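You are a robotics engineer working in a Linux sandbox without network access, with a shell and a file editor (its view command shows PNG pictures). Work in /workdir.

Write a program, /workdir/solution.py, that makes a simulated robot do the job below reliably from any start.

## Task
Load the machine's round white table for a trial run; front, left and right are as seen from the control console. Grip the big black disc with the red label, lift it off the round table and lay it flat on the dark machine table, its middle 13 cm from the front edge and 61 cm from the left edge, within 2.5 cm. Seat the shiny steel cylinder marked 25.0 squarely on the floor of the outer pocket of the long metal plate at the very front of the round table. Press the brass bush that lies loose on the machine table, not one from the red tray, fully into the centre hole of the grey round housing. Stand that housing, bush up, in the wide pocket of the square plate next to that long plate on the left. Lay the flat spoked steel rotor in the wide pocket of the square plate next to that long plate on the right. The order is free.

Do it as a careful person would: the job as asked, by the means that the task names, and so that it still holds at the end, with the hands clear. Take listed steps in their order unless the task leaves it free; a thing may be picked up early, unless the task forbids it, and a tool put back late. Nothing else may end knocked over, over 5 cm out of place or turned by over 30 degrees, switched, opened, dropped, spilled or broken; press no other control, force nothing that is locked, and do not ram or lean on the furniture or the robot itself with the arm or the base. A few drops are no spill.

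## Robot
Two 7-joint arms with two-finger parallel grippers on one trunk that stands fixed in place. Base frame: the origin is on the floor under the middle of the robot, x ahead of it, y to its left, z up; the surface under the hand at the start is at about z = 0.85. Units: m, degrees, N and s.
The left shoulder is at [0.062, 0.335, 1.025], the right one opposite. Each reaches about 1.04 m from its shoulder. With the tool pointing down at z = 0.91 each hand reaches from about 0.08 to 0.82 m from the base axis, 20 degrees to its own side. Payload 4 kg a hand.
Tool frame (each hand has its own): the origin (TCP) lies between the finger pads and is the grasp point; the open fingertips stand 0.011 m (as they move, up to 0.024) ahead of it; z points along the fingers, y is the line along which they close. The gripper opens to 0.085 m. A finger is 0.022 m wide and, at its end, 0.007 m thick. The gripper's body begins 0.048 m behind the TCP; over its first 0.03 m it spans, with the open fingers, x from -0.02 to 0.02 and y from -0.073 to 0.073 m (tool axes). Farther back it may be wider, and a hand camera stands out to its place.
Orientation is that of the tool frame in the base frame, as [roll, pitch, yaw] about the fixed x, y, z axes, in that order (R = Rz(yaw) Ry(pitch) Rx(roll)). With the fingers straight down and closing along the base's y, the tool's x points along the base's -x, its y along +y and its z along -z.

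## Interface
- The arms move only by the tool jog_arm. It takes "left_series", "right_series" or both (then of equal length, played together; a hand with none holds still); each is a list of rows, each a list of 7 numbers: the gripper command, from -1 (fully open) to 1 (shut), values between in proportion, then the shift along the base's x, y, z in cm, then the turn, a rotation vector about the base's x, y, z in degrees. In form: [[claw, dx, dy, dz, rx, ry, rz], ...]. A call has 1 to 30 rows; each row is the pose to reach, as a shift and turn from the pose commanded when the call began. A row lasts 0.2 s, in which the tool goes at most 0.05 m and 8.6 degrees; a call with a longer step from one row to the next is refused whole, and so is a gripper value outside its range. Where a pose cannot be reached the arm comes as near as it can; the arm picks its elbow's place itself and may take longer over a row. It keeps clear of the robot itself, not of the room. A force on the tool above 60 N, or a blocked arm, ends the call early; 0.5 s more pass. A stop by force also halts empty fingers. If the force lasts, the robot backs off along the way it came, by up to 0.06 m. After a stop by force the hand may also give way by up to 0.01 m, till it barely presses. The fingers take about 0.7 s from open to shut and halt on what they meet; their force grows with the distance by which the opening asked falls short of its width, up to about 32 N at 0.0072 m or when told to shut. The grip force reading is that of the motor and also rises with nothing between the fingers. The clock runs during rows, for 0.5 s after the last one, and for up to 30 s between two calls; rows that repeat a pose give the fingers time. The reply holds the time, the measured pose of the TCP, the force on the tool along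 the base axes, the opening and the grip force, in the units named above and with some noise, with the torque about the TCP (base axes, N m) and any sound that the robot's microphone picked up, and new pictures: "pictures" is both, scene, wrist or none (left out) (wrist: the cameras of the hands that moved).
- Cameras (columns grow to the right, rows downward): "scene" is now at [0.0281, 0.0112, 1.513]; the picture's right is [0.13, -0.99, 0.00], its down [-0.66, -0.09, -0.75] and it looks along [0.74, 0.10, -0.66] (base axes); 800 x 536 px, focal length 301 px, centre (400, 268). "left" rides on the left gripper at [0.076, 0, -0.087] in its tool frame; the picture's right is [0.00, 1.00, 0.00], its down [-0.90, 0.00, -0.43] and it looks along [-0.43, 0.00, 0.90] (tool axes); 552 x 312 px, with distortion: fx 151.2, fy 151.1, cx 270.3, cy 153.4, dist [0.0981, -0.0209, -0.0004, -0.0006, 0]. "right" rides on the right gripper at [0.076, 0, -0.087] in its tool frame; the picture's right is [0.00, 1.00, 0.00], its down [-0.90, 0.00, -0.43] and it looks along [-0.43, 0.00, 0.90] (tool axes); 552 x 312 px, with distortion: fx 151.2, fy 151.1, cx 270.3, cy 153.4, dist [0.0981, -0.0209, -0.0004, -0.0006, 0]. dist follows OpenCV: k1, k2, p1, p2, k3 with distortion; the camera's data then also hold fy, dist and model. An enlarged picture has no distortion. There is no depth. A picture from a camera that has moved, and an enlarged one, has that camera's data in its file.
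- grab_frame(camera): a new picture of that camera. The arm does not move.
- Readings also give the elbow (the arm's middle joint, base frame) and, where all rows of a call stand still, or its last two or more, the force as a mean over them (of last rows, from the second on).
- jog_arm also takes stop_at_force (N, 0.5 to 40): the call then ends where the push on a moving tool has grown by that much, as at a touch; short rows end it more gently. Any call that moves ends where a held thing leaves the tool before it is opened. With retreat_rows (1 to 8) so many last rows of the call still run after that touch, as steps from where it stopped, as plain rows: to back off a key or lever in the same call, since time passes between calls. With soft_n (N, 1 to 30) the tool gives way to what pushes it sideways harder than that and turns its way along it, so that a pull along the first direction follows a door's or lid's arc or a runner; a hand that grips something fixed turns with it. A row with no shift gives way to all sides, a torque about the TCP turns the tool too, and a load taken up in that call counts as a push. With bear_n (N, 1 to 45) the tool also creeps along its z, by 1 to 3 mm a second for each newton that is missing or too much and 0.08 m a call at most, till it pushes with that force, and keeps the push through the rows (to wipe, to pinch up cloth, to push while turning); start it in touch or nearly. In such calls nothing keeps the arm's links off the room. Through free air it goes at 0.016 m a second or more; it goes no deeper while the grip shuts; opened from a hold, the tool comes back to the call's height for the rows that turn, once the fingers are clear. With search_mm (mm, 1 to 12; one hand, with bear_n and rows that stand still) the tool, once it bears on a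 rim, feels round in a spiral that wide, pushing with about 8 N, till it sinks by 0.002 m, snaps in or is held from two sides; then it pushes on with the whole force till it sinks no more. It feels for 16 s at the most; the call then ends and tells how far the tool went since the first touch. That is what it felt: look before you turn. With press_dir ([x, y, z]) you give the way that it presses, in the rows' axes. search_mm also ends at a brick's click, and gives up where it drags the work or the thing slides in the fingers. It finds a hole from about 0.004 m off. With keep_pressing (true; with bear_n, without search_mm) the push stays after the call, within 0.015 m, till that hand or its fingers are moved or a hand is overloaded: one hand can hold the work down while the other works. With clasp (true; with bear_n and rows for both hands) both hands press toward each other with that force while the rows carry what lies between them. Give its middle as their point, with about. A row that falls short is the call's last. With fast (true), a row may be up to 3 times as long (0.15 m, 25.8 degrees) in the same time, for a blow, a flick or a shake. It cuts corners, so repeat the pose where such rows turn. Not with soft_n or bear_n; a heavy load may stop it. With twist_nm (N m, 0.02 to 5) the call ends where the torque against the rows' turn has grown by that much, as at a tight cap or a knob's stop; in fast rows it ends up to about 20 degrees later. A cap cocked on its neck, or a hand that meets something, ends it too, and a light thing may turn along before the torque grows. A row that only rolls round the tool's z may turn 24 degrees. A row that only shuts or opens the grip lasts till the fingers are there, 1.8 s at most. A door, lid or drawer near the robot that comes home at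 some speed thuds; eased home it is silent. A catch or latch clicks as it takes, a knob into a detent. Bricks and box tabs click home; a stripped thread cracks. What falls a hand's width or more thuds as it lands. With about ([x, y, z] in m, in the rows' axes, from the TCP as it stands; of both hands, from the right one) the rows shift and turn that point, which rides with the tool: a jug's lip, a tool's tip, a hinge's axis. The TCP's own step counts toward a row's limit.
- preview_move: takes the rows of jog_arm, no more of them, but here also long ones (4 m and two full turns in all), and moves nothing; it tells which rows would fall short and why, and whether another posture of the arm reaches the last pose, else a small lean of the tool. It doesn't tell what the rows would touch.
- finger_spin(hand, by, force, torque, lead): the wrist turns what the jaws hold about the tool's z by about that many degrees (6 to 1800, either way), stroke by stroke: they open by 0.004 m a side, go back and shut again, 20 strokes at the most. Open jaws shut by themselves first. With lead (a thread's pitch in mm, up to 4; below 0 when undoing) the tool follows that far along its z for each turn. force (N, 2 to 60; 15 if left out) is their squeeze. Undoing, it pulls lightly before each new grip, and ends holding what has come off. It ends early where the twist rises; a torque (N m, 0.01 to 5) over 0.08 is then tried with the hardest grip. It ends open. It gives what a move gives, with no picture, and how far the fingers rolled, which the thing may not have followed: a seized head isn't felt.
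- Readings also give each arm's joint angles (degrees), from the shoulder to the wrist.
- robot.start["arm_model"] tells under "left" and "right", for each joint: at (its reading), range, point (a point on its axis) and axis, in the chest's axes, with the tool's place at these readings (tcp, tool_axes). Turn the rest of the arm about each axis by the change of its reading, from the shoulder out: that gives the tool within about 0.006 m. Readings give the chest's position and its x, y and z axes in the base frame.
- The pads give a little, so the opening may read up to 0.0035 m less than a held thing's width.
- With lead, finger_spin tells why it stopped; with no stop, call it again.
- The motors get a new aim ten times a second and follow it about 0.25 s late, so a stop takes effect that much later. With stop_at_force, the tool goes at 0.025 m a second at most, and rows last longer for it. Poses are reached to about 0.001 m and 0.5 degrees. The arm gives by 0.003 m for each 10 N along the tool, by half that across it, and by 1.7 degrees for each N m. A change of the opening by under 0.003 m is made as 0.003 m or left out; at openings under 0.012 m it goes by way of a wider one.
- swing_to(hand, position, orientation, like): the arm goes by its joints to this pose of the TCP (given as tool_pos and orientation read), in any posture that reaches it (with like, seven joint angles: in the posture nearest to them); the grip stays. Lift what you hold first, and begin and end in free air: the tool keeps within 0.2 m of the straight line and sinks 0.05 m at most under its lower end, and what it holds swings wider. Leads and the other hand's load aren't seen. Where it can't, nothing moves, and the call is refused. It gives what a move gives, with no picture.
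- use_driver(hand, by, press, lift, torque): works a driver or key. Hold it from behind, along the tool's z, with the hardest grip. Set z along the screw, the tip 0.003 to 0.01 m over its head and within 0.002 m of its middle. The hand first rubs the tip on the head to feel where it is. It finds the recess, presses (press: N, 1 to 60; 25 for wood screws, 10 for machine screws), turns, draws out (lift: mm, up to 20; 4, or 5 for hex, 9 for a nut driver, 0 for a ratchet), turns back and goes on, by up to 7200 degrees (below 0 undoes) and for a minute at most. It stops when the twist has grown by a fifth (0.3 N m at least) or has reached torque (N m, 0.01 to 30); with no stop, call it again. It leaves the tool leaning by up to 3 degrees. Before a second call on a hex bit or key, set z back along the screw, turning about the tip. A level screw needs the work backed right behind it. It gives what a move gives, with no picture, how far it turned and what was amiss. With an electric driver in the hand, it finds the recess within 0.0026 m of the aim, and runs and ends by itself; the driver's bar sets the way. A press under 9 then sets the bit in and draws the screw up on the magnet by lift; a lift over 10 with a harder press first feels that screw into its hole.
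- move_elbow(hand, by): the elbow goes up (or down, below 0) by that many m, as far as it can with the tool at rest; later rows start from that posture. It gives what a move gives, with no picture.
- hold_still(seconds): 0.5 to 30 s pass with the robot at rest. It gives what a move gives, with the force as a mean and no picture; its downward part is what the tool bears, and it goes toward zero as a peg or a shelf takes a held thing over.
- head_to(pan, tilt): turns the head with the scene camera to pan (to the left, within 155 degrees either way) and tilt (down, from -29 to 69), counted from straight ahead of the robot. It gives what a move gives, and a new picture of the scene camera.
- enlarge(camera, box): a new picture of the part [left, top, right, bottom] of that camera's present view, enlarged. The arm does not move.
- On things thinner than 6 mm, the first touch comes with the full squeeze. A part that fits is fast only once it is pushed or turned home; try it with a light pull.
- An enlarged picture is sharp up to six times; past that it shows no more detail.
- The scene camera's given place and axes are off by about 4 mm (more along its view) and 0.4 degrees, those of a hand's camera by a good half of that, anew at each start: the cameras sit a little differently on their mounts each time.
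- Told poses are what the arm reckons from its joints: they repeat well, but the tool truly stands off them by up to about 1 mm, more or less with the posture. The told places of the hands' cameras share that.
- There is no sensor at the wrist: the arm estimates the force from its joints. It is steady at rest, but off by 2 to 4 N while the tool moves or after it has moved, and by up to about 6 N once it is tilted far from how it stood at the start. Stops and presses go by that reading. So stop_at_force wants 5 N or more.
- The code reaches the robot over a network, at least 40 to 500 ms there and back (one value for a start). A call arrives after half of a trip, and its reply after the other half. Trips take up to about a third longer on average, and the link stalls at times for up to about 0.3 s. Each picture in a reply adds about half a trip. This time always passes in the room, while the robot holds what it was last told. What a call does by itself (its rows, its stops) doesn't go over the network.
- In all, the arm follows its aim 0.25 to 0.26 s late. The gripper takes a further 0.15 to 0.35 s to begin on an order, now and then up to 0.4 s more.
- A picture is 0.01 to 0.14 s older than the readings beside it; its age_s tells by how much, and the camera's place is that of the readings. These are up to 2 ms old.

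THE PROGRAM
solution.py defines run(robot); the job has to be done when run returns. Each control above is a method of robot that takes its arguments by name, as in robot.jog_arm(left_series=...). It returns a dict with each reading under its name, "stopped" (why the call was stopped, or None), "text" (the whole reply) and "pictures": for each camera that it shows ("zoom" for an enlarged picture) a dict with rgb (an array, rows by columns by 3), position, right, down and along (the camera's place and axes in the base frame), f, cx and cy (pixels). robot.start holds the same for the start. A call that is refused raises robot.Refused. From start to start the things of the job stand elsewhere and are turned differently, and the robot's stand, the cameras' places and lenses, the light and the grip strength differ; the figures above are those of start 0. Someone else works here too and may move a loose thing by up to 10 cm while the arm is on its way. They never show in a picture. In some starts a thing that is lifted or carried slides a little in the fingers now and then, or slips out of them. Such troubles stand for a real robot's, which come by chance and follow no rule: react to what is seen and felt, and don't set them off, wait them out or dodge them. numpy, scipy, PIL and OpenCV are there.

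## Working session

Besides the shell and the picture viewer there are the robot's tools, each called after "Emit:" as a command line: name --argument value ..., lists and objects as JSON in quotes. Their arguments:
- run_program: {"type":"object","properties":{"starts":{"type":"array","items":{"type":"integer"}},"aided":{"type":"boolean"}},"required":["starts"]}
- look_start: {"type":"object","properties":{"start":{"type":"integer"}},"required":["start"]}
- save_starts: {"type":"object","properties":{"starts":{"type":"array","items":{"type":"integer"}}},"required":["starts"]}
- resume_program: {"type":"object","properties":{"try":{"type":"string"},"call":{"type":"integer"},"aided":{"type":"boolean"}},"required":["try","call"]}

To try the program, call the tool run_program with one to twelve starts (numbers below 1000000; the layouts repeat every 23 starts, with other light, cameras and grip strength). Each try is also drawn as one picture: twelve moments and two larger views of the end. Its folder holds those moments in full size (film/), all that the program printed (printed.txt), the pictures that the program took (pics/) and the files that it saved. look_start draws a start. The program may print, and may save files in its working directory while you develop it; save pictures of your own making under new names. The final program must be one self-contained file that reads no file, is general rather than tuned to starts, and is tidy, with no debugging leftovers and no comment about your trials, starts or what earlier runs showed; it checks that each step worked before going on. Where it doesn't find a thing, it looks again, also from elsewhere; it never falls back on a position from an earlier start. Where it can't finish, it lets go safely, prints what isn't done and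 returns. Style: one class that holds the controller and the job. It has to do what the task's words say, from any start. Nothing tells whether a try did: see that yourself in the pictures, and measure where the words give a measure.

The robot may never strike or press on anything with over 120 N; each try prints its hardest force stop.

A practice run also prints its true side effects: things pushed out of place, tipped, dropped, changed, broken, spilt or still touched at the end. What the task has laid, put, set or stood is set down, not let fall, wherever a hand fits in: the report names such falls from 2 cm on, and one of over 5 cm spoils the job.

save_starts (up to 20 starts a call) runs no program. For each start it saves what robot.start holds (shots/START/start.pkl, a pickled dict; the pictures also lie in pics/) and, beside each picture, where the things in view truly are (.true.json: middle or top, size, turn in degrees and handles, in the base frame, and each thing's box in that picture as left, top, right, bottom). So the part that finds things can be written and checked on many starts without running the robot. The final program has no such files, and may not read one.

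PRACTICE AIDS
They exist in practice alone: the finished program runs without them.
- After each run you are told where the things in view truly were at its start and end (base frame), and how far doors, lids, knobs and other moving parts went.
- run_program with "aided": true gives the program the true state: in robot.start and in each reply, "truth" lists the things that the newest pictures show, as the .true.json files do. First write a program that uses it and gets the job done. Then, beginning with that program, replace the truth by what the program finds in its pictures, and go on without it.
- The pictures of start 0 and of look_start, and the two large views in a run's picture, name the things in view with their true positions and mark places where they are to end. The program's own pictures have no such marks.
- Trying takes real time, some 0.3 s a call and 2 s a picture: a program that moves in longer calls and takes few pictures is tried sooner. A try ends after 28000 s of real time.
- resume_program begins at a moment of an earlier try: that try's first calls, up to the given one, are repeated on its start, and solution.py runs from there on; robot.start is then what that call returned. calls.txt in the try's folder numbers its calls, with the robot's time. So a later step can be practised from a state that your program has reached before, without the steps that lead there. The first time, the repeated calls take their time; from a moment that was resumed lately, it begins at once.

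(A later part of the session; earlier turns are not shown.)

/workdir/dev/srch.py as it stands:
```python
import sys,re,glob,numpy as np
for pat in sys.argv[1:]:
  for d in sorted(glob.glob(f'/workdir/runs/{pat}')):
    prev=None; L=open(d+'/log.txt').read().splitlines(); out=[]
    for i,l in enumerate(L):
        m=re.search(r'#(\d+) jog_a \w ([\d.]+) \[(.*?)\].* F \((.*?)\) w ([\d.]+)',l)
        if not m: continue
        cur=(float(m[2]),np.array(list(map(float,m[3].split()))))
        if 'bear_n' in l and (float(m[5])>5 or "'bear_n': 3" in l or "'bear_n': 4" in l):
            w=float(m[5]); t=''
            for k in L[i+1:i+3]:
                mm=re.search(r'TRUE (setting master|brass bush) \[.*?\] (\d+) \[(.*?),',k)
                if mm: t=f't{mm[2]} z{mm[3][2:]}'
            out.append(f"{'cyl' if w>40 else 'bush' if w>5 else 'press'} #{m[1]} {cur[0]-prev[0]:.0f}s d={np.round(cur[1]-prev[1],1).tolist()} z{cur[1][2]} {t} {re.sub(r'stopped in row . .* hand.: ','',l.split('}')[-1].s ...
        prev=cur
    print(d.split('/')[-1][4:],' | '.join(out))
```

```bash
cd /workdir; cat dev/p2_job.py | head -520
```

```text
# The machine, measured from the middle of its round table: x to the back, y to the left.
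TABLE_Z = 0.85
ROUND_TABLE_Z = 0.925
PLATE_Z = 0.9387
PIN_TOP_Z = 0.966
CONSOLE_TOP_Z = 0.918
BUTTON_TOP_Z = 0.945
FRONT_X, LEFT_Y = -0.732, 0.87
CONSOLE_X = -0.467
LANE_Y = (-0.12, 0.16)  # the stretch of the console without buttons; the scrap hole lies to its left
DISC_FROM_FRONT, DISC_FROM_LEFT = 0.13, 0.61

# Where each part goes: the pocket's model, the middle of its floor, how far off that the part
# may be seen when it is in, and the hand's headings at which the fingers pass between the pins.
POCKETS = {
    "cylinder": dict(model="outer pocket", floor=(-0.268, 0.0, 0.930), play=0.003, headings=(52, -22)),
    "bushed housing": dict(model="wide pocket", floor=(-0.24, 0.1385, 0.929), play=0.010, headings=(-30, 60)),
    "rotor": dict(model="wide pocket", floor=(-0.24, -0.1385, 0.929), play=0.007, headings=(30, -60)),
}

# Outer radius, height, width between the fingers and the fingertips' height over the foot,
# all in mm, and the ring score that the part usually has.
PARTS = {
    "disc": dict(radius=90, height=56, width=22, tips=46.7, score=0.65),
    "cylinder": dict(radius=24, height=25, width=48, tips=11, score=0.95),
    "rotor": dict(radius=27, height=12, width=54, tips=1.5, score=0.7),
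    "bush": dict(radius=10.5, height=13, width=21, tips=5, score=0.95),
    "housing": dict(radius=24, height=30, width=48, tips=11, score=0.8),
    "bushed housing": dict(radius=24, height=30, width=48, tips=11, score=0.8),
}
HOUSING_TOP = 0.0225
BUSH_HOME = 0.029  # the top of the bush over the housing's foot, when it is fully in

HANDS = ("left", "right")
SIDE = {"left": 1, "right": -1}
SHOULDER = {hand: np.array([0.06, 0.33 * SIDE[hand], 1.025]) for hand in HANDS}
PARKING = {hand: np.array([0.35, 0.60 * SIDE[hand], 1.12]) for hand in HANDS}
POSTURE = [-10, 13, 42, 80, 5, 88, 40]  # joint angles at the parking place, the elbow a little inward
WRIST_TO_TCP = 0.31
STRETCH = (0.265, 0.712)  # from shoulder to wrist, well within the elbow's range
CAMERA_MOUNT = np.array([0.076, 0.0, -0.087])
CAMERA_AXES = np.array([[0.0, 1.0, 0.0], [-0.903, 0.0, -0.43], [-0.43, 0.0, 0.903]]).T
OPEN = 0.085
FINGER_LENGTH = 0.024
SEEN = 0.5  # the least ring score that counts as a find
ATTEMPTS = 10


def attitude(heading, lean):
    """Tool axes: fingers down and leaning toward the heading, camera on that side."""
    return Rotation.from_euler("ZY", [heading, -lean], degrees=True).as_matrix() @ np.diag([1.0, -1.0, -1.0])


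def wrist_from_shoulder(hand, position, heading, lean):
    return position - WRIST_TO_TCP * attitude(heading, lean)[:, 2] - SHOULDER[hand]


def in_reach(hand, position, heading, lean):
    """Whether the elbow stays within its range and the forearm clear of the head."""
    wrist = wrist_from_shoulder(hand, position, heading, lean)
    return STRETCH[0] <= np.linalg.norm(wrist) <= STRETCH[1] and (wrist[0] > 0.09 or SIDE[hand] * wrist[1] > -0.18)


def raised_to_reach(hand, position, heading, lean):
    """Close to its shoulder the arm cannot fold enough to reach low down."""
    while np.linalg.norm(wrist_from_shoulder(hand, position, heading, lean)) < STRETCH[0]:
        position = position + 2 * MM * UP
    return position


def fingertip(width, lean):
    """How far ahead of the TCP a round part is best held, and how far below it the fingers end."""
    length = FINGER_LENGTH - 0.057 * (0.996 - np.sqrt(1 - (width / 0.114 - 0.093) ** 2))
    sin, cos = np.sin(np.radians(lean)), np.cos(np.radians(lean))
    return length * sin - np.clip(lean / 3, -5, 5) * MM, length * cos + 8.5 * MM * abs(sin)


def grasp_point(kind, foot, heading, lean):
    ahead, below = fingertip(PARTS[kind]["width"] * MM, lean)
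    return foot - ahead * heading_vector(heading) + (PARTS[kind]["tips"] * MM + below) * UP


def pivot_pose(kind, middle, heading, lean, ground=TABLE_Z):
    """The pose in which the fingertips hold a part by its middle, as far as the ground lets them."""
    width = PARTS[kind]["width"] * MM
    x, y, z = middle - attitude(heading, lean) @ [-MM, 0, fingertip(width, 0)[1] - 5 * MM]
    return np.array([x, y, max(z, ground + MM + fingertip(width, lean)[1]), heading, lean])


class Loader:
    """Drives the two arms through the job. A step that goes wrong raises RuntimeError."""

    def __init__(self, robot):
        self.robot = robot
        self.readings = robot.start
        self.aim = {hand: self.measured(hand) for hand in HANDS}
        self.claw = {hand: -1.0 for hand in HANDS}
        self.mount_error = {}
        self.scene = None
        self.middle = None
        self.facing = 0.0
        self.goals = {}
        self.places = {}
        self.held = None
        self.carrier = None
        self.hang = 0.0
        self.origin = None
        self.wary = False

    # ---- Moving ----

    def tcp(self, hand):
        return np.array(self.readings[hand + "_tool_pos"])

    def measured(self, hand):
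        """The pose as x, y, z, heading and lean."""
        axes = Rotation.from_euler("xyz", self.readings[hand + "_orientation"], degrees=True).as_matrix()
        return np.array([*self.tcp(hand), bearing([-axes[1, 1], axes[0, 1]]), bearing([-axes[2, 2], axes[2, 0]])])

    def jog(self, hand, poses, **options):
        """Plays the poses as rows and returns why the arm stopped, or None."""
        for first in range(0, len(poses), 30):
            start, rows = self.aim[hand], []
            for pose in poses[first:first + 30]:
                turn = Rotation.from_matrix(attitude(*pose[3:]) @ attitude(*start[3:]).T)
                row = [self.claw[hand], *(100 * (pose - start)[:3]), *turn.as_rotvec(degrees=True)]
                rows.append([float(value) for value in row])
            self.readings = self.robot.jog_arm(**{hand + "_series": rows}, **options)
            stopped = self.readings["stopped"]
            if not stopped and "bear_n" not in options and np.linalg.norm(self.tcp(hand) - pose[:3]) > 4 * MM:
                self.readings = self.robot.hold_still(seconds=0.6)
                stopped = "it fell short" if np.linalg.norm(self.tcp(hand) - pose[:3]) > 5 * MM else None
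            self.aim[hand] = self.measured(hand) if stopped or "bear_n" in options else pose
            if hand == self.carrier and not self.grips(hand, self.held):
                kind = self.held
                self.release()
                raise RuntimeError(f"the {kind} slipped out of the fingers")
            if stopped:
                return stopped
        return None

    def line(self, start, end, step):
        count = max(np.linalg.norm((end - start)[:3]) / step, np.linalg.norm((end - start)[3:]) / 5.8, 1)
        return list(np.linspace(start, end, int(np.ceil(count)) + 1)[1:])

    def follow(self, hand, poses):
        """Plays poses that lead through free air."""
        stopped = self.jog(hand, poses + poses[-1:])
        if stopped:
            raise RuntimeError(f"the {hand} arm did not get there: {stopped}")

    def move(self, hand, position, step=0.02):
        self.follow(hand, self.line(self.aim[hand], np.array([*position, *self.aim[hand][3:]]), step))

    def rise(self, hand, by, step=0.01):
        """Goes straight up; a tool that was pressing on something needs a second go."""
        end = self.aim[hand] + [0, 0, by, 0, 0]
        if self.jog(hand, self.line(self.aim[hand], end, step) + [end]):
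            self.move(hand, end[:3], step)

    def lower(self, hand, z, step=0.002, force=8):
        """Goes straight down to z, or to a touch, which it reports."""
        end = self.aim[hand].copy()
        end[2] = z
        stopped = self.jog(hand, self.line(self.aim[hand], end, step), stop_at_force=force)
        if stopped and apart(self.tcp(hand), end) < 3 * MM:
            end[2] = self.tcp(hand)[2]
            self.aim[hand] = end
        return stopped is not None

    def set_fingers(self, hand, width):
        claw = 1 - 2 * min(width, OPEN) / OPEN
        if claw != self.claw[hand]:
            self.claw[hand] = claw
            self.jog(hand, [self.aim[hand]] * 3)

    def grips(self, hand, kind):
        return -4 < self.readings[hand + "_width"] / MM - PARTS[kind]["width"] < 2

    def route(self, hand, position, heading, lean):
        """Poses that lead to a pose or above it, over everything on the way and round the arm's own shoulder."""
        stops = [self.aim[hand], np.array([*position, heading, lean])]
        loaded = hand == self.carrier
        if loaded and self.before_console(stops[0]) != self.before_console(stops[1]):
            stops.insert(1, np.array([*self.crossing(*stops), *(stops[0][3:] + stops[1][3:]) / 2]))
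        stops = [stop * [1, 1, 0, 1, 1] for stop in stops]
        step = 0.02 if loaded else 0.045
        route = [stops[0]] + [pose for a, b in zip(stops, stops[1:]) for pose in self.line(a, b, 0.9 * step)]
        berth = min(0.28, *(apart(stop, SHOULDER[hand]) for stop in stops))
        for pose in route:
            pose[:2] += (pose[:2] - SHOULDER[hand][:2]) * max(0, berth / apart(pose, SHOULDER[hand]) - 1)
            pose[2] = self.clear_height(hand, pose)
            pose[:3] = raised_to_reach(hand, pose[:3], *pose[3:])
        if not loaded:
            route[0][2] = max(route[0][2], self.aim[hand][2])
        route[-1][2] = max(route[-1][2], position[2])
        slope = 0.8 if loaded else 0.3
        heights = [max(other[2] - slope * apart(pose, other) for other in route) for pose in route]
        poses = [self.aim[hand]]
        for pose, z in zip(route + route[-1:], heights + [route[-1][2]]):
            poses += self.line(poses[-1], np.array([*at_height(pose, z), *pose[3:]]), step)
        return poses[1:]

    def travel(self, hand, position, heading, lean):
        self.follow(hand, self.route(hand, position, heading, lean))
        if self.winding(hand) > 160 and not self.before_console(position):
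            raise RuntimeError(f"the {hand} arm has wound up to its limit")
        if position[2] < self.aim[hand][2] - MM and self.lower(hand, position[2], step=0.005, force=10):
            raise RuntimeError(f"something is in the way of the {hand} hand")

    def unwind(self, hand):
        """Swings to the parking place and into its posture."""
        self.readings = self.robot.swing_to(hand=hand, position=PARKING[hand].tolist(),
                                            orientation=[180, 0, 0], like=POSTURE)
        self.aim[hand] = self.measured(hand)

    def winding(self, hand):
        """The largest angle among the arm's twisting joints."""
        return max(abs(angle) for angle in self.readings[hand + "_joint angles"][0:5:2])

    def park(self, hand):
        """Takes an empty hand out of the way and undoes any drift of the arm's posture."""
        away = np.linalg.norm(self.tcp(hand) - PARKING[hand]) > 0.02
        stopped = away and self.jog(hand, self.route(hand, PARKING[hand], 0, 0))
        if stopped:
            self.rise(hand, max(0.0, PARKING[hand][2] - self.tcp(hand)[2]), step=0.03)
        if stopped or max(abs(np.subtract(self.readings[hand + "_joint angles"], POSTURE)[:3])) > 20:
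            self.unwind(hand)

    def take_over(self, hand):
        """Gives one empty hand the room, a good posture and a calibrated camera."""
        self.park("left" if hand == "right" else "right")
        if hand not in self.mount_error:
            self.calibrate(hand)
        if self.winding(hand) > 100:
            self.park(hand)

    # ---- The machine ----

    def from_machine(self, x, y, z):
        return at_height(self.middle + x * heading_vector(self.facing) + y * heading_vector(self.facing + 90), z)

    def to_machine(self, point):
        offset = at_height(point, 0) - at_height(self.middle, 0)
        return np.array([offset @ heading_vector(self.facing), offset @ heading_vector(self.facing + 90)])

    def before_console(self, point):
        return self.to_machine(point)[0] < CONSOLE_X + 0.015

    def ground_under(self, point, kind=None):
        if kind == "bush" and "housing" in self.places and apart(point, self.places["housing"]) < 0.024:
            return at_height(point, TABLE_Z + HOUSING_TOP)
        return at_height(point, PLATE_Z if apart(point, self.middle) < 0.35 else TABLE_Z)

    def may_lean(self, kind):
        """Whether a part lies beyond the flat of the machine table, or by the rim of the scrap hole."""
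        x, y = self.to_machine(self.places[kind])
        return x > CONSOLE_X - (PARTS[kind]["radius"] * MM + 0.02) * (y > LANE_Y[1])

    def skyline(self, point, radius):
        """The height of the highest thing within radius of a place."""
        x, y = self.to_machine(point)
        tops = [TABLE_Z + 0.02]
        if x + radius > CONSOLE_X:
            tops.append(CONSOLE_TOP_Z if y - radius > -0.44 else BUTTON_TOP_Z)
        if np.hypot(x, y) - radius < 0.35:
            tops.append(PIN_TOP_Z)
        return max(tops + [foot[2] + PARTS[kind]["height"] * MM for kind, foot in self.places.items()
                           if apart(point, foot) < radius + PARTS[kind]["radius"] * MM])

    def clear_height(self, hand, point):
        """How high the TCP has to be for the fingers and their load to pass a place."""
        if hand == self.carrier:
            return self.skyline(point, PARTS[self.held]["radius"] * MM + 0.025) + self.hang + 0.013
        return self.skyline(point, 0.08) + 0.046

    def room_at(self, point, kind):
        """The level distance from a place to the console and to all parts but one."""
        gaps = [apart(point, foot) - PARTS[other]["radius"] * MM
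                for other, foot in self.places.items() if other != kind]
        if point[2] < TABLE_Z + 0.03:
            gaps.append(CONSOLE_X + 0.01 - self.to_machine(point)[0])
        return min(gaps + [1.0])

    def finger_room(self, kind, foot, heading):
        """The room left beside the fingers when they stand round a part."""
        half = PARTS[kind]["width"] * MM / 2
        return min(self.room_at(foot + along * heading_vector(heading) + across * heading_vector(heading + side), kind)
                   for along in (-0.02, 0, 0.012) for side in (-90, 90) for across in (half, half + 0.02))

    def crossing(self, start, end):
        """Where a load best crosses the console: by a short way, and not above buttons or other parts."""
        def cost(gate):
            way = np.linspace(at_height(start if self.before_console(start) else end, gate[2]), gate, 20)
            overlap = PARTS[self.held]["radius"] * MM + 0.01 - min(self.room_at(point, self.held) for point in way)
            return apart(start, gate) + apart(gate, end) + 5 * max(0, overlap)

        return min((self.from_machine(CONSOLE_X, y, CONSOLE_TOP_Z) for y in np.linspace(*LANE_Y, 15)), key=cost)

    def free_spot(self, kind, near, room=0.065):
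        """The nearest place on the machine table with that much room all round."""
        spots = [self.from_machine(x, y, TABLE_Z) for x in FRONT_X + np.array([0.13, 0.16, 0.19])
                 for y in np.arange(-0.5, 0.55, 0.02)]
        spots = [spot for spot in spots if apart(spot, self.goals["disc"]) > 0.16]
        return min(spots, key=lambda spot: apart(spot, near) + 50 * max(0, room - self.room_at(spot, kind)))

    # ---- Looking ----

    def view_of(self, picture, camera=None):
        left, _, right = np.linalg.svd(np.column_stack([picture[key] for key in ("right", "down", "along")]))
        view = dict(picture, position=np.array(picture["position"]), axes=left @ right)
        return remounted(view, self.mount_error.get(camera, np.zeros(6)))

    def turn_head(self, pan, tilt):
        self.scene = self.view_of(self.robot.head_to(pan=pan, tilt=tilt)["pictures"]["scene"])

    def zoom(self, camera, point, radius):
        """An enlarged picture of everything within radius of a point."""
        view = self.scene
        if camera in HANDS:
            axes = attitude(*self.measured(camera)[3:])
            view = dict(self.robot.start["pictures"][camera], axes=axes @ CAMERA_AXES,
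                        position=self.tcp(camera) + axes @ CAMERA_MOUNT)
        size = np.array(view["rgb"].shape[1::-1])
        share = 2 * radius * view["f"] / np.linalg.norm(point - view["position"]) / size[1]
        half = np.clip(share, 1 / 6, 0.9) * size / 2
        centre = np.clip(project(view, point), half, size - half)
        box = [int(round(value)) for value in (*(centre - half), *(centre + half))]
        return self.view_of(self.robot.enlarge(camera=camera, box=box)["pictures"]["zoom"], camera)

    def hover(self, hand, point, distance=0.16, turn=0, lean=18, slant=0):
        """Puts the hand's camera over a point; with slant, it looks back at it by that angle."""
        wish = np.array([np.clip(bearing(point - SHOULDER[hand]), -65, 65) + turn, lean])
        changes = [(heading, lean) for heading in range(-60, 61, 10) for lean in range(-18, 28, 3)]
        for change in sorted(changes, key=lambda change: abs(change[0]) + 3 * abs(change[1])):
            heading, lean = wish + change
            camera = point + distance * (UP + np.tan(np.radians(slant)) * heading_vector(heading))
            position = raised_to_reach(hand, camera - attitude(heading, lean) @ CAMERA_MOUNT, heading, lean)
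            position[2] = max(position[2], self.clear_height(hand, position))
            if in_reach(hand, position, heading, lean):
                return self.travel(hand, position, heading, lean)
        raise RuntimeError(f"the {hand} hand cannot look that far")

    def find_machine(self):
        """Finds the round table, and which way the machine faces from its long edges."""
        for hand in HANDS:
            self.unwind(hand)
        for pan, tilt in ((-8, 48), (20, 42), (-35, 42)):
            self.turn_head(pan, tilt)
            middle, score = search(self.scene, "round table", at_height(0.95 * heading_vector(pan), ROUND_TABLE_Z),
                                   0.4, 5 * MM, np.arange(-16, 17, 8) * MM)
            if score > 0.4:
                break
        else:
            raise RuntimeError("the round table is not to be seen")
        self.middle = middle
        self.facing = max(np.arange(-25, 25, 0.25), key=lambda facing: sum(
            edge_scores(self.scene, at_height(middle + x * heading_vector(facing), TABLE_Z),
                        facing, 1.0, 0.04, 3 * MM)[1].max() for x in (FRONT_X, CONSOLE_X)))

    def survey(self, *wanted):
        """Finds the wanted parts, and again those on the machine table, roughly with the scene camera."""
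        kinds = {kind for kind, foot in self.places.items() if self.before_console(foot)} | set(wanted)
        for hand in HANDS:
            self.park(hand)
        finds = []
        for x, y, z in [(-0.6, 0.25, TABLE_Z), (-0.6, -0.12, TABLE_Z), (-0.6, -0.5, TABLE_Z), (-0.2, 0, PLATE_Z)]:
            centre = self.from_machine(x, y, z)
            view = self.zoom("scene", centre, 0.18)
            for kind in kinds if z == TABLE_Z else kinds & {"disc"}:
                foot, score = search(view, kind, centre, (0.145, 0.22), (2 if kind == "disc" else 1) * MM)
                finds.append((score / PARTS[kind]["score"], kind, foot))
        seen = {}
        for likeness, kind, foot in sorted(finds, key=lambda find: -find[0]):
            taken = any(apart(foot, place) < PARTS[other]["radius"] * MM for other, place in seen.items())
            if likeness > 0.75 and kind not in seen and not taken:
                seen[kind] = foot
        self.places.update({kind: foot for kind, foot in seen.items()
                            if kind not in self.places or apart(foot, self.places[kind]) > 0.018})

    def sight(self, hand, kind, guess, span, least=0.35):
        """Finds a thing near a place from where the hand is now; None if it is not there."""
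        model = "knob" if kind == "disc" else kind
        radius = max(ring[0] for ring in RINGS[model]) * MM
        view = self.zoom(hand, guess + RINGS[model][0][1] * MM * UP, radius + span)
        foot, score = measure(view, model, guess, span)
        return foot if score > least else None

    def inspect(self, hand, kind, guess, least=SEEN):
        """Looks straight down on a place and returns where the part's foot is, or None."""
        self.set_fingers(hand, OPEN)
        for _ in range(3):
            self.hover(hand, guess + RINGS[kind][0][1] * MM * UP)
            foot = self.sight(hand, kind, guess, 0.03, least)
            if foot is None or apart(foot, guess) < 0.015:
                return foot
            guess = foot
        return None

    def scan(self, hand, kind, centre):
        """Yields likely places of a part in a wide view from above; after a mishap it may lie any way up."""
        def plausible(foot):
            allowed = self.before_console(foot) or centre[2] > TABLE_Z + 0.03
            return allowed and self.room_at(at_height(foot, PLATE_Z), kind) > 0

        top = centre + RINGS[kind][0][1] * MM * UP
        self.set_fingers(hand, OPEN)
        self.hover(hand, top, 0.23)
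        view = self.zoom(hand, top, 0.13 + PARTS[kind]["radius"] * MM)
        if kind == "disc":
            foot, score = search(view, kind, centre, 0.12, 1.5 * MM, np.arange(-4, 33, 4) * MM)
        else:
            foot, score = search(view, kind, centre, 0.12, MM)
        if score > 0.35 and plausible(foot):
            yield foot
        if self.wary and kind in SHAPES:
            tiles = level_grid(at_height(centre, TABLE_Z), (1, 1), 0.08).reshape(-1, 3)
            poses = [best_pose(view, kind, tile, 0.04, MM) for tile in tiles]
            for score, middle, _, _ in sorted(poses, key=lambda pose: -pose[0]):
                if score > 0.38 and self.before_console(middle) and plausible(middle):
                    yield at_height(middle, TABLE_Z)

    def guesses(self, hand, kind):
        """Yields places for a part, looking farther afield for each."""
        if kind in self.places:
            if kind != "disc":
                yield self.places[kind]
            yield from self.scan(hand, kind, self.ground_under(self.places[kind]))
        if kind == "bush":
            yield self.places["housing"]
        self.survey(kind)
        if kind in self.places:
            yield self.places[kind]
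        for x, y in [(-0.6, 0), (-0.6, -0.2), (-0.6, 0.2), (-0.6, -0.4), (-0.6, 0.4), (-0.6, -0.6), (-0.25, 0)]:
            centre = self.ground_under(self.from_machine(x, y, 0))
            if apart(centre, SHOULDER[hand]) < 0.8:
                yield from self.scan(hand, kind, centre)

    def locate(self, hand, kind):
        """Finds a part closely, wherever it has got to. After a mishap it is first stood up if need be."""
        for guess in self.guesses(hand, kind):
            if self.wary and kind in SHAPES and self.before_console(guess):
                guess = self.set_upright(hand, kind, guess)
            foot = self.inspect(hand, kind, guess)
            if foot is not None:
                self.places[kind] = foot
                return foot
        raise RuntimeError(f"the {kind} is not to be found")

    def calibrate(self, hand):
        """Measures how a hand's camera sits on its mount, from several views of the housing's hole."""
        hole = RINGS["housing"][0]
        foot = self.locate(hand, "housing")
        top = foot + hole[1] * MM * UP
        views, edges = [], []
        for turn, lean, slant, distance in [(0, 18, 0, 0.28), (70, 18, 0, 0.145), (70, -5, 32, 0.135),
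                                            (0, 30, -15, 0.16), (-70, 18, 0, 0.145), (-70, -5, 32, 0.135)]:
            self.hover(hand, top, distance, -SIDE[hand] * turn, lean, slant)
            view = self.zoom(hand, top, 0.03)
            seen, score = search(view, "housing", foot, 0.015, 0.5 * MM, (-4 * MM, 0, 4 * MM))
            if score < SEEN:
                raise RuntimeError("the housing is no longer in its place")
            views.append(view)
            edges.append(ring_edges(view, hole, fit_foot(view, "housing", seen), UP, 0.8 * MM))
        error, foot, misfit = fit_mount(views, edges, hole, foot)
        if misfit > 0.4:
            raise RuntimeError("the views of the housing do not agree")
        self.mount_error[hand] = error
        self.places["housing"] = at_height(foot, TABLE_Z)

    # ---- Handling ----

    def plan_grasp(self, kind, foot, goal, goal_headings, leans):
        """Chooses hand, lean and the headings for picking and placing: in reach, with room for the fingers."""
        plans = []
        for hand in HANDS:
            for lean in leans:
                def reaches(place, heading, hand=hand, lean=lean):
                    low = grasp_point(kind, place, heading, lean)
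                    return all(in_reach(hand, low + lift * UP, heading, lean) for lift in (0, 0.05))

                ends = [heading for heading in goal_headings if reaches(goal, heading)]
                for heading in range(-100, 101, 10):
                    if not ends or not reaches(foot, heading):
                        continue
                    end = min(ends, key=lambda option: abs(option - heading))
                    room = self.finger_room(kind, foot, heading)
                    cost = (lean + 0.05 * abs(end - heading) + 0.05 * abs(heading) + 3000 * max(0, 0.008 - room)
                            + 6 * (hand == "left"))
                    plans.append((cost, hand, lean, heading, end))
        if not plans:
            raise RuntimeError(f"the {kind} is out of reach")
        return min(plans)[1:]

    def pick(self, kind, goal, goal_headings, leans=range(12, 37, 4)):
        """Grips a part and lifts it. Returns the hand, and its heading and lean for the goal."""
        if kind not in self.places:
            self.survey(kind)
        hand, looker = self.plan_grasp(kind, self.places.get(kind, goal), goal, goal_headings, leans)[0], None
        for _ in HANDS:
            if hand != looker:
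                looker = hand
                self.take_over(hand)
                if apart(self.places.get(kind, goal), SHOULDER[hand]) < 0.45:
                    self.park(hand)
                foot = self.locate(hand, kind)
                hand, lean, heading, end = self.plan_grasp(kind, foot, goal, goal_headings, leans)
        self.take_over(hand)
        part = PARTS[kind]
        grasp = grasp_point(kind, foot, heading, lean)
        self.set_fingers(hand, (part["width"] + 14) * MM)
        self.travel(hand, grasp + (part["height"] - part["tips"] + 10) * MM * UP, heading, lean)
        seen = self.sight(hand, kind, foot, 0.01)
        if seen is None or apart(seen, foot) > 5 * MM:
            raise RuntimeError(f"the {kind} is no longer in its place")
        # The disc's knob is so low that the fingertips have to feel their way down to the disc.
        leeway = 0.007 if kind == "disc" else 0
        if self.lower(hand, grasp[2] - 2 * leeway, step=0.0025):
```

```bash
cd /workdir; sed -n 520,850p dev/p2_job.py
```

```text
        if self.lower(hand, grasp[2] - 2 * leeway, step=0.0025):
            if self.tcp(hand)[2] > grasp[2] + max(leeway, 0.004):
                raise RuntimeError(f"the fingers met something above the {kind}")
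            self.rise(hand, MM)
        self.grip(hand, kind, foot)
        if kind == "disc":
            self.hang = grasp[2] - foot[2]
        self.rise(hand, 0.012, step=0.004)
        return hand, end, lean

    def grip(self, hand, kind, foot):
        self.set_fingers(hand, 0)
        if not self.grips(hand, kind):
            self.set_fingers(hand, (PARTS[kind]["width"] + 14) * MM)
            raise RuntimeError(f"the fingers missed the {kind}")
        self.held, self.carrier = kind, hand
        self.hang = self.tcp(hand)[2] - foot[2]
        self.origin = (foot, *self.aim[hand][3:])
        self.places.pop(kind, None)

    def let_go(self):
        hand, kind = self.carrier, self.held
        self.held = self.carrier = None
        self.places[kind] = self.ground_under(self.tcp(hand))
        self.set_fingers(hand, (PARTS[kind]["width"] + 9) * MM)

    def release(self):
        """Opens the fingers a little and takes them up off the part."""
        hand = self.carrier
        self.let_go()
        self.rise(hand, 0.035)

    def set_down(self, goal, heading, lean):
        """Carries the held part to a place on the machine table and lowers it until it rests there."""
        hand, kind = self.carrier, self.held
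        seat = at_height(grasp_point(kind, goal, heading, lean), goal[2] + self.hang)
        self.travel(hand, at_height(seat, self.clear_height(hand, seat)), heading, lean)
        if not self.lower(hand, seat[2] + 0.012, step=0.004, force=10):
            self.lower(hand, seat[2] - 0.015, step=0.0015, force=10)

    def shift_aside(self, kind):
        """Stands a part on a clear, flat place of the machine table."""
        spot = self.free_spot(kind, self.places[kind])
        _, heading, lean = self.pick(kind, spot, range(-60, 61, 20))
        self.set_down(spot, heading, lean)
        self.release()

    def tilt_hand(self, hand, kind, middle, lean):
        heading, start = self.aim[hand][3:]
        self.follow(hand, [pivot_pose(kind, middle, heading, angle) for angle in np.linspace(start, lean, 25)])

    def stand_up(self, hand, kind, middle, tilt, azimuth):
        """Takes an overturned part to a clear place and turns it upright, by a right angle per grip at most."""
        foot, heading, lean = self.ground_under(middle, kind), (azimuth + 90) % 180 - 90, 10
        turns = [-tilt if heading_vector(heading) @ heading_vector(azimuth) > 0 else tilt]
        if tilt == 180:
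            turns = [90, 90]
            heading = max(sorted(range(-90, 90, 10), key=abs),
                          key=lambda heading: min(0.015, self.finger_room(kind, foot, heading)))
        low = pivot_pose(kind, middle, heading, lean, foot[2])
        self.set_fingers(hand, (PARTS[kind]["width"] + 14) * MM)
        self.travel(hand, low[:3] + 0.04 * UP, heading, lean)
        self.lower(hand, low[2], step=0.0025)
        for turn in [0] + turns:
            if turn:
                self.tilt_hand(hand, kind, middle, lean + turn / 2)
            self.grip(hand, kind, foot)
            in_hand = (middle - self.tcp(hand)) @ attitude(*self.aim[hand][3:])
            self.rise(hand, 0.012, step=0.004)
            if turn:
                self.tilt_hand(hand, kind, foot + (PARTS[kind]["radius"] + 12) * MM * UP, lean - turn / 2)
                self.lower(hand, pivot_pose(kind, foot, *self.aim[hand][3:])[2], step=0.0015)
            else:
                self.set_down(self.free_spot(kind, SHOULDER[hand], 0.11), 90 * SIDE[hand], lean)
            middle = self.tcp(hand) + attitude(*self.aim[hand][3:]) @ in_hand
            foot = at_height(middle, TABLE_Z)
            self.let_go()
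        self.rise(hand, 0.035)
        return foot

    def set_upright(self, hand, kind, guess):
        """Looks how a part lies near a place and turns it until it stands upright. Returns its likely place."""
        for _ in range(4):
            guess = self.ground_under(guess, kind)
            self.set_fingers(hand, OPEN)
            self.hover(hand, guess + 0.02 * UP)
            score, middle, tilt, azimuth = measure_pose(self.zoom(hand, guess + 0.02 * UP, 0.06), kind, guess)
            if score < 0.48:
                break
            if apart(middle, guess) > 0.015:
                guess = middle
            elif tilt:
                guess = self.stand_up(hand, kind, middle, tilt, azimuth)
            else:
                break
        return self.ground_under(guess, kind)

    def move_over(self, point):
        """Looks where the held part sits in the fingers and shifts it straight above a point."""
        hand, kind = self.carrier, self.held
        guess = self.tcp(hand) - at_height(grasp_point(kind, np.zeros(3), *self.aim[hand][3:]), self.hang)
        foot = self.sight(hand, kind, guess, 0.01, 0.25)
        self.move(hand, at_height(self.tcp(hand) + point - (guess if foot is None else foot), self.aim[hand][2]))

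    def bear(self, hand, force, seconds, **options):
        self.jog(hand, [self.aim[hand]] * round(5 * seconds), bear_n=force, press_dir=[0, 0, -1], **options)

    def insert(self, mouth):
        """Lowers the held part into a close-fitting hole."""
        hand = self.carrier

        def depth():
            return mouth[2] + self.hang - self.tcp(hand)[2]

        for _ in range(3):
            self.move_over(mouth)
            if not self.lower(hand, mouth[2] + self.hang + 0.008, step=0.004):
                self.lower(hand, mouth[2] + self.hang - 0.014, step=0.001)
            if depth() > -MM:
                break
            # The part has slid down in the fingers, which also misleads the camera.
            self.hang -= depth()
            self.rise(hand, 0.010)
        if depth() < 3 * MM:
            self.bear(hand, 9, 1.2)
        if depth() < 3 * MM:
            self.bear(hand, 12, 0.8, search_mm=3)
        if depth() < 3 * MM:
            raise RuntimeError(f"the {self.held} does not go in")

    def feel(self, hand, point, force):
        """Presses down on a point with the shut fingertips and returns its height."""
        heading, lean = self.aim[hand][3:]
        tips = attitude(heading, lean) @ [-8.5 * MM * np.sign(round(lean / 4)), 0, FINGER_LENGTH]
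        self.move(hand, point - tips + 0.008 * UP, step=0.008)
        self.lower(hand, point[2] - tips[2] - 0.02, step=0.0015, force=force)
        return self.tcp(hand)[2] + tips[2]

    def recover(self):
        """After a mishap: puts what is held back, or failing that straight down, and takes the hands up."""
        if self.held:
            origin, self.origin = self.origin, None
            if origin:
                place, heading, lean = origin
                if self.held != "disc" and place[2] > TABLE_Z + 0.01:
                    place = self.free_spot(self.held, place)
                self.rise(self.carrier, 0.015)
                self.set_down(place, heading, lean)
            else:
                self.lower(self.carrier, TABLE_Z + self.hang)
            self.release()
        for hand in HANDS:
            if self.tcp(hand)[2] < self.clear_height(hand, self.tcp(hand)) - 5 * MM:
                self.set_fingers(hand, self.readings[hand + "_width"] + 0.008)
                self.rise(hand, 0.035)

    # ---- The job ----

    def table_edge(self, x, y, outward):
        """How far beyond a place on the machine the table's edge runs, by the left hand's camera."""
        middle = self.from_machine(x, y, TABLE_Z)
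        for distance, inset in ((0.3, 0.06), (0.25, 0.10), (0.35, 0.03)):
            self.hover("left", middle - inset * heading_vector(self.facing + outward), distance, lean=12)
            shift = first_edge(self.zoom("left", middle, 0.09), middle, self.facing + outward)
            if shift is not None:
                return shift
        raise RuntimeError("the edge of the machine table is not to be seen")

    def look_round(self):
        self.survey("disc", "cylinder", "rotor", "bush", "housing")
        self.take_over("left")
        left = self.table_edge(FRONT_X + 0.15, LEFT_Y, 90)
        front = self.table_edge(FRONT_X, LEFT_Y - DISC_FROM_LEFT - 0.05, 180)
        self.middle = self.from_machine(-front, left, ROUND_TABLE_Z)
        self.goals["disc"] = self.from_machine(FRONT_X + DISC_FROM_FRONT, LEFT_Y - DISC_FROM_LEFT, TABLE_Z)
        for kind, pocket in POCKETS.items():
            self.goals[kind] = self.from_machine(*pocket["floor"])
        self.take_over("right")

    def seated(self, kind):
        """Whether a part, if it was last seen near its pocket, proves to sit in it."""
        floor = self.goals[kind]
        if kind not in self.places or apart(self.places[kind], floor) > 0.03:
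            return False
        hand = min(HANDS, key=lambda hand: apart(self.tcp(hand), floor))
        self.take_over(hand)
        foot = self.inspect(hand, kind, floor)
        if foot is None or apart(foot, floor) > POCKETS[kind]["play"]:
            return False
        self.places[kind] = foot
        return kind != "cylinder" or self.square_cylinder(hand)

    def square_cylinder(self, hand):
        """Presses on the cylinder all round its top; tells whether it then sits level and low."""
        top = self.goals["cylinder"] + PARTS["cylinder"]["height"] * MM * UP
        self.set_fingers(hand, 0)
        self.move(hand, top + 0.045 * UP)
        for force in (12, 20, 25):
            heights = []
            for turn in (0, 90, 180, 270):
                heights.append(self.feel(hand, top + 0.013 * heading_vector(self.aim[hand][3] + turn), force))
                self.rise(hand, 0.008)
            seated = np.ptp(heights) < 0.7 * MM and np.mean(heights) < top[2] + 4 * MM
            if seated:
                break
        self.rise(hand, 0.03)
        return seated

    def move_disc(self):
        goal = self.goals["disc"]
        self.survey("disc")
        for kind, foot in list(self.places.items()):
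            if kind != "disc" and apart(foot, goal) < (110 + PARTS[kind]["radius"]) * MM:
                self.shift_aside(kind)
        hand, heading, lean = self.pick("disc", goal, range(-60, 61, 10))
        self.set_down(goal, heading, lean)
        self.release()
        foot = self.locate(hand, "disc")
        if apart(foot, goal) > 0.012 or foot[2] > TABLE_Z + 0.01:
            raise RuntimeError("the disc does not lie flat on its place")

    def load_pocket(self, kind):
        pocket, floor = POCKETS[kind], self.goals[kind]
        if self.seated(kind):
            return
        if kind in self.places and self.may_lean(kind):
            self.shift_aside(kind)
        hand, heading, lean = self.pick(kind, floor, np.add(pocket["headings"], self.facing))
        short = grasp_point(kind, floor - 0.055 * heading_vector(heading), heading, lean)
        self.travel(hand, at_height(short, self.clear_height(hand, short)), heading, lean)
        floor = self.sight(hand, pocket["model"], floor, 0.025)
        if floor is None:
            raise RuntimeError(f"the pocket for the {kind} is not to be seen")
        self.goals[kind] = floor
        if kind == "cylinder":
            self.insert(at_height(floor, PLATE_Z))
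        else:
            # The fingers do not fit into the pocket, so they end just above the plate at the lowest.
            self.move_over(floor)
            lowest = PLATE_Z + 0.5 * MM + fingertip(PARTS[kind]["width"] * MM, lean)[1]
            if not self.lower(hand, lowest + 0.012, step=0.004):
                self.lower(hand, lowest, step=0.0015)
        self.release()
        if not self.seated(kind):
            raise RuntimeError(f"the {kind} is not seated in its pocket")

    def bush_in_hole(self, hand):
        """Whether the bush proves to stand in the housing's hole; the two then count as one part."""
        foot = self.inspect(hand, "bushed housing", self.places["housing"], least=0.65)
        if foot is not None:
            self.places = {kind: place for kind, place in self.places.items() if kind not in ("bush", "housing")}
            self.places["bushed housing"] = foot
        return foot is not None

    def insert_bush(self):
        self.take_over("right")
        if self.wary:
            if self.bush_in_hole("right"):
                return
            if self.locate("right", "bush")[2] > TABLE_Z + 0.01:
                self.shift_aside("bush")
        housing = self.locate("right", "housing")
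        studs = stud_bearing(self.zoom("right", housing + 0.03 * UP, 0.04), housing)
        headings = [heading for heading in studs + np.arange(-360, 361, 15)
                    if abs(heading) <= 100 and abs((heading - studs + 90) % 180 - 90) < 20]
        hand, heading, lean = self.pick("bush", housing, headings, leans=(0, 8))
        self.travel(hand, at_height(housing, self.clear_height(hand, housing)), heading, lean)
        housing = self.sight(hand, "housing", housing, 0.01)
        if housing is None:
            raise RuntimeError("the housing is no longer in its place")
        self.insert(housing + HOUSING_TOP * UP)
        self.release()
        if not self.bush_in_hole(hand):
            raise RuntimeError("the bush is not in the housing")

    def press_bush(self):
        hand = "right"
        self.take_over(hand)
        top = self.locate(hand, "bushed housing") + BUSH_HOME * UP
        self.set_fingers(hand, 0)
        self.travel(hand, top + (FINGER_LENGTH + 0.015) * UP, self.aim[hand][3], 0)
        if abs(self.feel(hand, top, 8) - top[2] - 3 * MM) > 5 * MM:
            raise RuntimeError("the fingertips did not meet the bush")
        self.bear(hand, 38, 3)
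        home = "snap" in self.readings["text"] or self.tcp(hand)[2] - FINGER_LENGTH < top[2] + 0.4 * MM
        self.rise(hand, 0.035)
        if not home:
            raise RuntimeError("the bush did not go home")

    def attempt(self, name, step, possible=True):
        """Tries a step until it works, tidying up and looking again after each mishap."""
        for count in range(ATTEMPTS if possible else 0):
            self.wary = count > 0
            try:
                if self.middle is not None:
                    self.recover()
                    if self.wary:
                        self.survey()
                step()
                return True
            except (RuntimeError, self.robot.Refused) as trouble:
                print(f"While trying to {name}: {trouble}.")
        print(f"Not done: {name}.")
        return False

    def clear_hands(self):
        for hand in HANDS:
            self.park(hand)

    def work(self):
        ready = self.attempt("find the machine", self.find_machine)
        ready = self.attempt("measure the machine", self.look_round, ready)
        inserted = self.attempt("put the bush into the housing", self.insert_bush, ready)
        pressed = self.attempt("press the bush home", self.press_bush, inserted)
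        cleared = self.attempt("lay the disc on the machine table", self.move_disc, ready)
        # The nearest part goes first, so that the others need not be carried over it.
        distance = {kind: apart(foot, self.middle) for kind, foot in self.places.items()}
        for kind in sorted(POCKETS, key=lambda kind: distance.get(kind, np.inf)):
            self.attempt(f"put the {kind} into its pocket", partial(self.load_pocket, kind),
                         cleared and (pressed or kind != "bushed housing"))
        if self.middle is not None:
            self.attempt("take the hands away", self.clear_hands)


def run(robot):
    Loader(robot).work()
```

```bash
cd /workdir; cat dev/p3_debug.py; cat dev/lg.sh; cat dev/build.sh; sh dev/lg.sh 020_start18 56 74 230
```

```text
# ---------------- development only ----------------
import functools, traceback, time as _time
_LOG = open('log.txt', 'w')
_DEPTH = [0]
def _fmt(v):
    if isinstance(v, dict): return 'view'
    if isinstance(v, np.ndarray) and v.size > 10: return 'arr'
    if isinstance(v, np.ndarray) and v.size == 3: return '[' + ' '.join(f'{x*1000:.1f}' for x in v) + ']'
    if isinstance(v, (tuple, list, np.ndarray)): return '(' + ','.join(_fmt(x) for x in v) + ')'
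    if isinstance(v, float): return f'{v:.4g}'
    return str(v)
def _log(*a): print('  ' * _DEPTH[0] + ' '.join(map(str, a)), file=_LOG, flush=True)
def _wrap(f, skip=0, enter=False):
    @functools.wraps(f)
    def g(*a, **k):
        head = f.__name__ + ' ' + ' '.join(_fmt(x) for x in a[skip:skip + 3])
        if enter: _log('>', head); _DEPTH[0] += 1
        try: r = f(*a, **k)
        except Exception as e: _log('!!', f.__name__, repr(e)); raise
        finally:
            if enter: _DEPTH[0] -= 1
        if r is not None or not enter: _log('=', head, '->', _fmt(r))
        return r
    return g
for _n in ['search', 'fit_foot', 'fit_pose', 'fit_mount', 'stud_bearing', 'first_edge', 'measure_pose']:
    if _n in globals(): globals()[_n] = _wrap(globals()[_n], 2 if _n == 'fit_mount' else 1)
_QUIET = {'tcp','measured','jog','line','move','rise','lower','set_fingers','grips','travel','from_machine','to_machine','ground_under','skyline','room_at','view_of','zoom','hover','__init__','work','park','take_over','turn_head','on_machine_table','follow','route','winding','bear','before_console','guesses','scan','clear_height','attempt','finger_room','may_lean','crossing','tilt_hand','grip','let_go'}
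for _n, _f in list(vars(Loader).items()):
    if callable(_f) and _n not in _QUIET: setattr(Loader, _n, _wrap(_f, 1, True))
class _Proxy:
    def __init__(s, r): s._r = r; s.start = r.start; s.Refused = r.Refused; s.n = 0; s.seen = {}; s.truth(r.start)
    def truth(s, r):
        for t in r.get('truth') or []:
            if t['name'] in ('disc', 'setting master', 'tall housing', 'rotor', 'brass bush') and (t['name'] != 'brass bush' or (t['centre'][1] < .4 and t['centre'][0] < 1)):
                v = (t['centre'], t['tilt'], t['foot_top_z'])
                if s.seen.get(t['name']) != v: s.seen[t['name']] = v; _log('   TRUE', t['name'], *v)
    def __getattr__(s, name):
        def call(**k):
            r = getattr(s._r, name)(**k); s.n += 1
            h = k.get('hand') or next((h for h in HANDS if h + '_series' in k), None)
            if h and name != 'preview_move':
                opt = {a: b for a, b in k.items() if a in ('stop_at_force', 'bear_n', 'search_mm', 'soft_n')}
                _log(f'#{s.n}', name[:5], h[0], r['time_s'], _fmt(np.array(r[h + '_tool_pos'])), _fmt(r[h + '_orientation']), 'F', _fmt(r[h + '_wrist_force']), 'w', round(r[h + '_width'] * 1000, 1), 'J', _fmt([round(x) for x in r[h + '_joint angles']]), opt or '', ' | '.join(r['text'].split('head pan')[-1].split('\n')[1:])[:110])
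            else: _log(f'#{s.n}', name, k.get('camera', ''))
            s.truth(r)
            return r
        return call
_run = run
def run(robot):
    t = _time.process_time()
    try: _run(_Proxy(robot))
    except Exception: _log(traceback.format_exc()); raise
    finally: _log('cpu', _time.process_time() - t)
# usage: lg.sh RUN FROM TO  (call numbers)
sed -n "/#$2 /,/#$3 /p" /workdir/runs/$1*/log.txt | grep -v "enlarge\|= fit_foot\|> sight\|> inspect\|> locate\|> plan_grasp\|= locate\|> load_offset" | sed 's/^ *//; s/jog_a //; s/stop_at_force/saf/' | cut -c1-${4:-170}
cd /workdir; if [ "$1" = final ]; then cat dev/p1_vision.py dev/p2_job.py > solution.py; else cat dev/p1_vision.py dev/p2_job.py dev/p3_debug.py $1 > solution.py; fi; python3 -m py_compile solution.py
TRUE brass bush [0.458, -0.075, 0.935] 0 [0.929, 0.942]
= search bush [457.4 -74.5 930.5] 0.01 -> ([457.9 -73.5 930.5],0.9418)
= sight right bush [457.4 -74.5 930.5] -> [458.1 -73.7 930.5]
#57 r 122.7 [456.2 -75.2 958.6] (179.9,-0.1,-42.9) F (-0.3,0,0.4) w 20.4 J (42,26,14,89,-7,65,-69)  
TRUE brass bush [0.457, -0.076, 0.936] 0 [0.929, 0.942]
#58 r 126.1 [457.2 -74.5 908.1] (179.9,-0.1,-42.9) F (0.8,0.2,3.1) w 20.4 J (42,30,14,94,-8,57,-68) {'saf': 8} 
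TRUE brass bush [0.458, -0.075, 0.885] 0 [0.879, 0.892]
#59 r 129.9 [456.5 -75.1 900.2] (179.8,0,-42.9) F (-0.3,0.6,2.3) w 20.4 J (42,31,13,94,-8,56,-68) {'saf': 8} stopped in row 15 (right hand): the force on the tool changed by as much as was asked; the commanded pose now 
TRUE tall housing [0.457, -0.075, 0.865] 0 [0.85, 0.88]
TRUE brass bush [0.457, -0.075, 0.877] 0 [0.871, 0.884]
#60 r 131.9 [456.7 -75.0 900.0] (179.9,-0.1,-42.9) F (-1.6,-0.3,8.6) w 20.4 J (42,31,13,94,-8,56,-68) {'bear_n': 9} 
TRUE tall housing [0.458, -0.075, 0.865] 0 [0.85, 0.88]
TRUE brass bush [0.458, -0.075, 0.877] 0 [0.87, 0.883]
#61 r 148.9 [453.2 -71.9 896.2] (-179.7,-0.1,-43.7) F (-2.5,-0.9,9) w 20.4 J (42,30,13,95,-8,55,-69) {'bear_n': 12, 'search_mm': 3} 
TRUE tall housing [0.454, -0.072, 0.865] 0 [0.85, 0.88]
TRUE brass bush [0.454, -0.072, 0.874] 0 [0.867, 0.88]
> release 
#62 r 151.1 [453.1 -72.1 896.3] (-179.8,-0.2,-43.7) F (0.3,-1,1) w 30.3 J (42,30,13,95,-8,55,-70)  
#63 r 152.8 [454.1 -73.0 926.8] (-179.9,-0.2,-42.9) F (0.2,1.4,-0.9) w 30.3 J (42,28,14,93,-7,60,-69)  
#64 hold_still 
> bush_in_hole right
#65 r 156.3 [454.1 -73.0 926.6] (-179.9,-0.2,-42.9) F (0.2,1.5,-0.7) w 85.2 J (42,28,14,93,-7,60,-69)  
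#66 hold_still 
#67 r 161.9 [420.1 -100.1 959.5] (179.7,-18.2,33.4) F (0,0.8,1.3) w 85.2 J (30,10,-3,116,1,36,0)  
#68 hold_still 
= search bushed housing [457.6 -74.2 850.0] 0.03 -> ([453.1 -71.7 853.0],0.9267)
= sight right bushed housing [457.6 -74.2 850.0] -> [453.4 -71.7 850.0]
= inspect right bushed housing [457.6 -74.2 850.0] -> [453.4 -71.7 850.0]
= bush_in_hole right -> True
> recover 
> press_bush 
#70 r 165.6 [416.1 -97.5 959.3] (179.7,-18.2,33.9) F (1.2,0,1.3) w 85.2 J (30,10,-3,116,1,36,0)  
#71 hold_still 
!! inspect RuntimeError('the right arm did not get there: it fell short')
!! locate RuntimeError('the right arm did not get there: it fell short')
!! press_bush RuntimeError('the right arm did not get there: it fell short')
> recover 
> survey 
#72 r 170.9 [349.5 -600.6 1120.2] (179.8,0,0.3) F (-1.3,2,-0.7) w 85.2 J (-16,12,35,81,-7,89,51)  
= search rotor [352.8 197.8 850.0] (0.145,0.22) -> ([497.8 153.8 850.0],0.2178)
= search cylinder [352.8 197.8 850.0] (0.145,0.22) -> ([250.8 -22.2 850.0],0.3095)
= search bushed housing [352.8 197.8 850.0] (0.145,0.22) -> ([469.8 241.8 850.0],0.182)
```

```bash
cd /workdir; python3 dev/srch.py '020_start21*' | cut -c1-200 | head -30; grep -n "does not go in" runs/020_start21*/log.txt | head; grep -h "commanded pose" runs/020_start21*/calls.txt | head -2 | cut -c1-400; head -c 600 runs/020_start21*/calls.txt
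```

```text
start21 bush #62 2s d=[0.2,0.3,-0.1] z901.1 t1 z872  | bush #63 17s d=[-2.3,1.7,-4.6] z896.5 t1 z867  | press #77 4s d=[0.1,0.3,-1.3] z902.7 t0 z866 heard: snap | cyl #125 2s d=[0.0,0.0,-0.1] z972.6 t
376:    !! insert RuntimeError('the cylinder does not go in')
377:  !! load_pocket RuntimeError('the cylinder does not go in')
474:    !! insert RuntimeError('the cylinder does not go in')
475:  !! load_pocket RuntimeError('the cylinder does not go in')
580:    !! insert RuntimeError('the cylinder does not go in')
581:  !! load_pocket RuntimeError('the cylinder does not go in')
1 5.5 s swing_to
2 11.5 s swing_to
3 12.9 s head_to
4 14.6 s enlarge
5 15.8 s enlarge
6 17.2 s enlarge
7 18.6 s enlarge
8 23.3 s jog_arm
9 23.5 s enlarge
10 25.7 s jog_arm
11 25.9 s enlarge
12 30.4 s jog_arm
13 30.6 s enlarge
14 32.9 s jog_arm
15 33.1 s enlarge
16 37.5 s jog_arm
17 37.7 s enlarge
18 42.1 s jog_arm
19 42.2 s enlarge
20 44.6 s jog_arm
21 44.8 s enlarge
22 50.1 s jog_arm
23 50.3 s enlarge
24 55.1 s jog_arm
25 55.2 s enlarge
26 58.6 s jog_arm
27 63.8 s swing_to
28 67.9 s jog_arm
29 68.1 s enlarge
30 70.3 s jog_arm
31 70.5 s enlarge
32 75.0 s jog_arm
33 75.2 s enlarge
34 77.5 s jog
```

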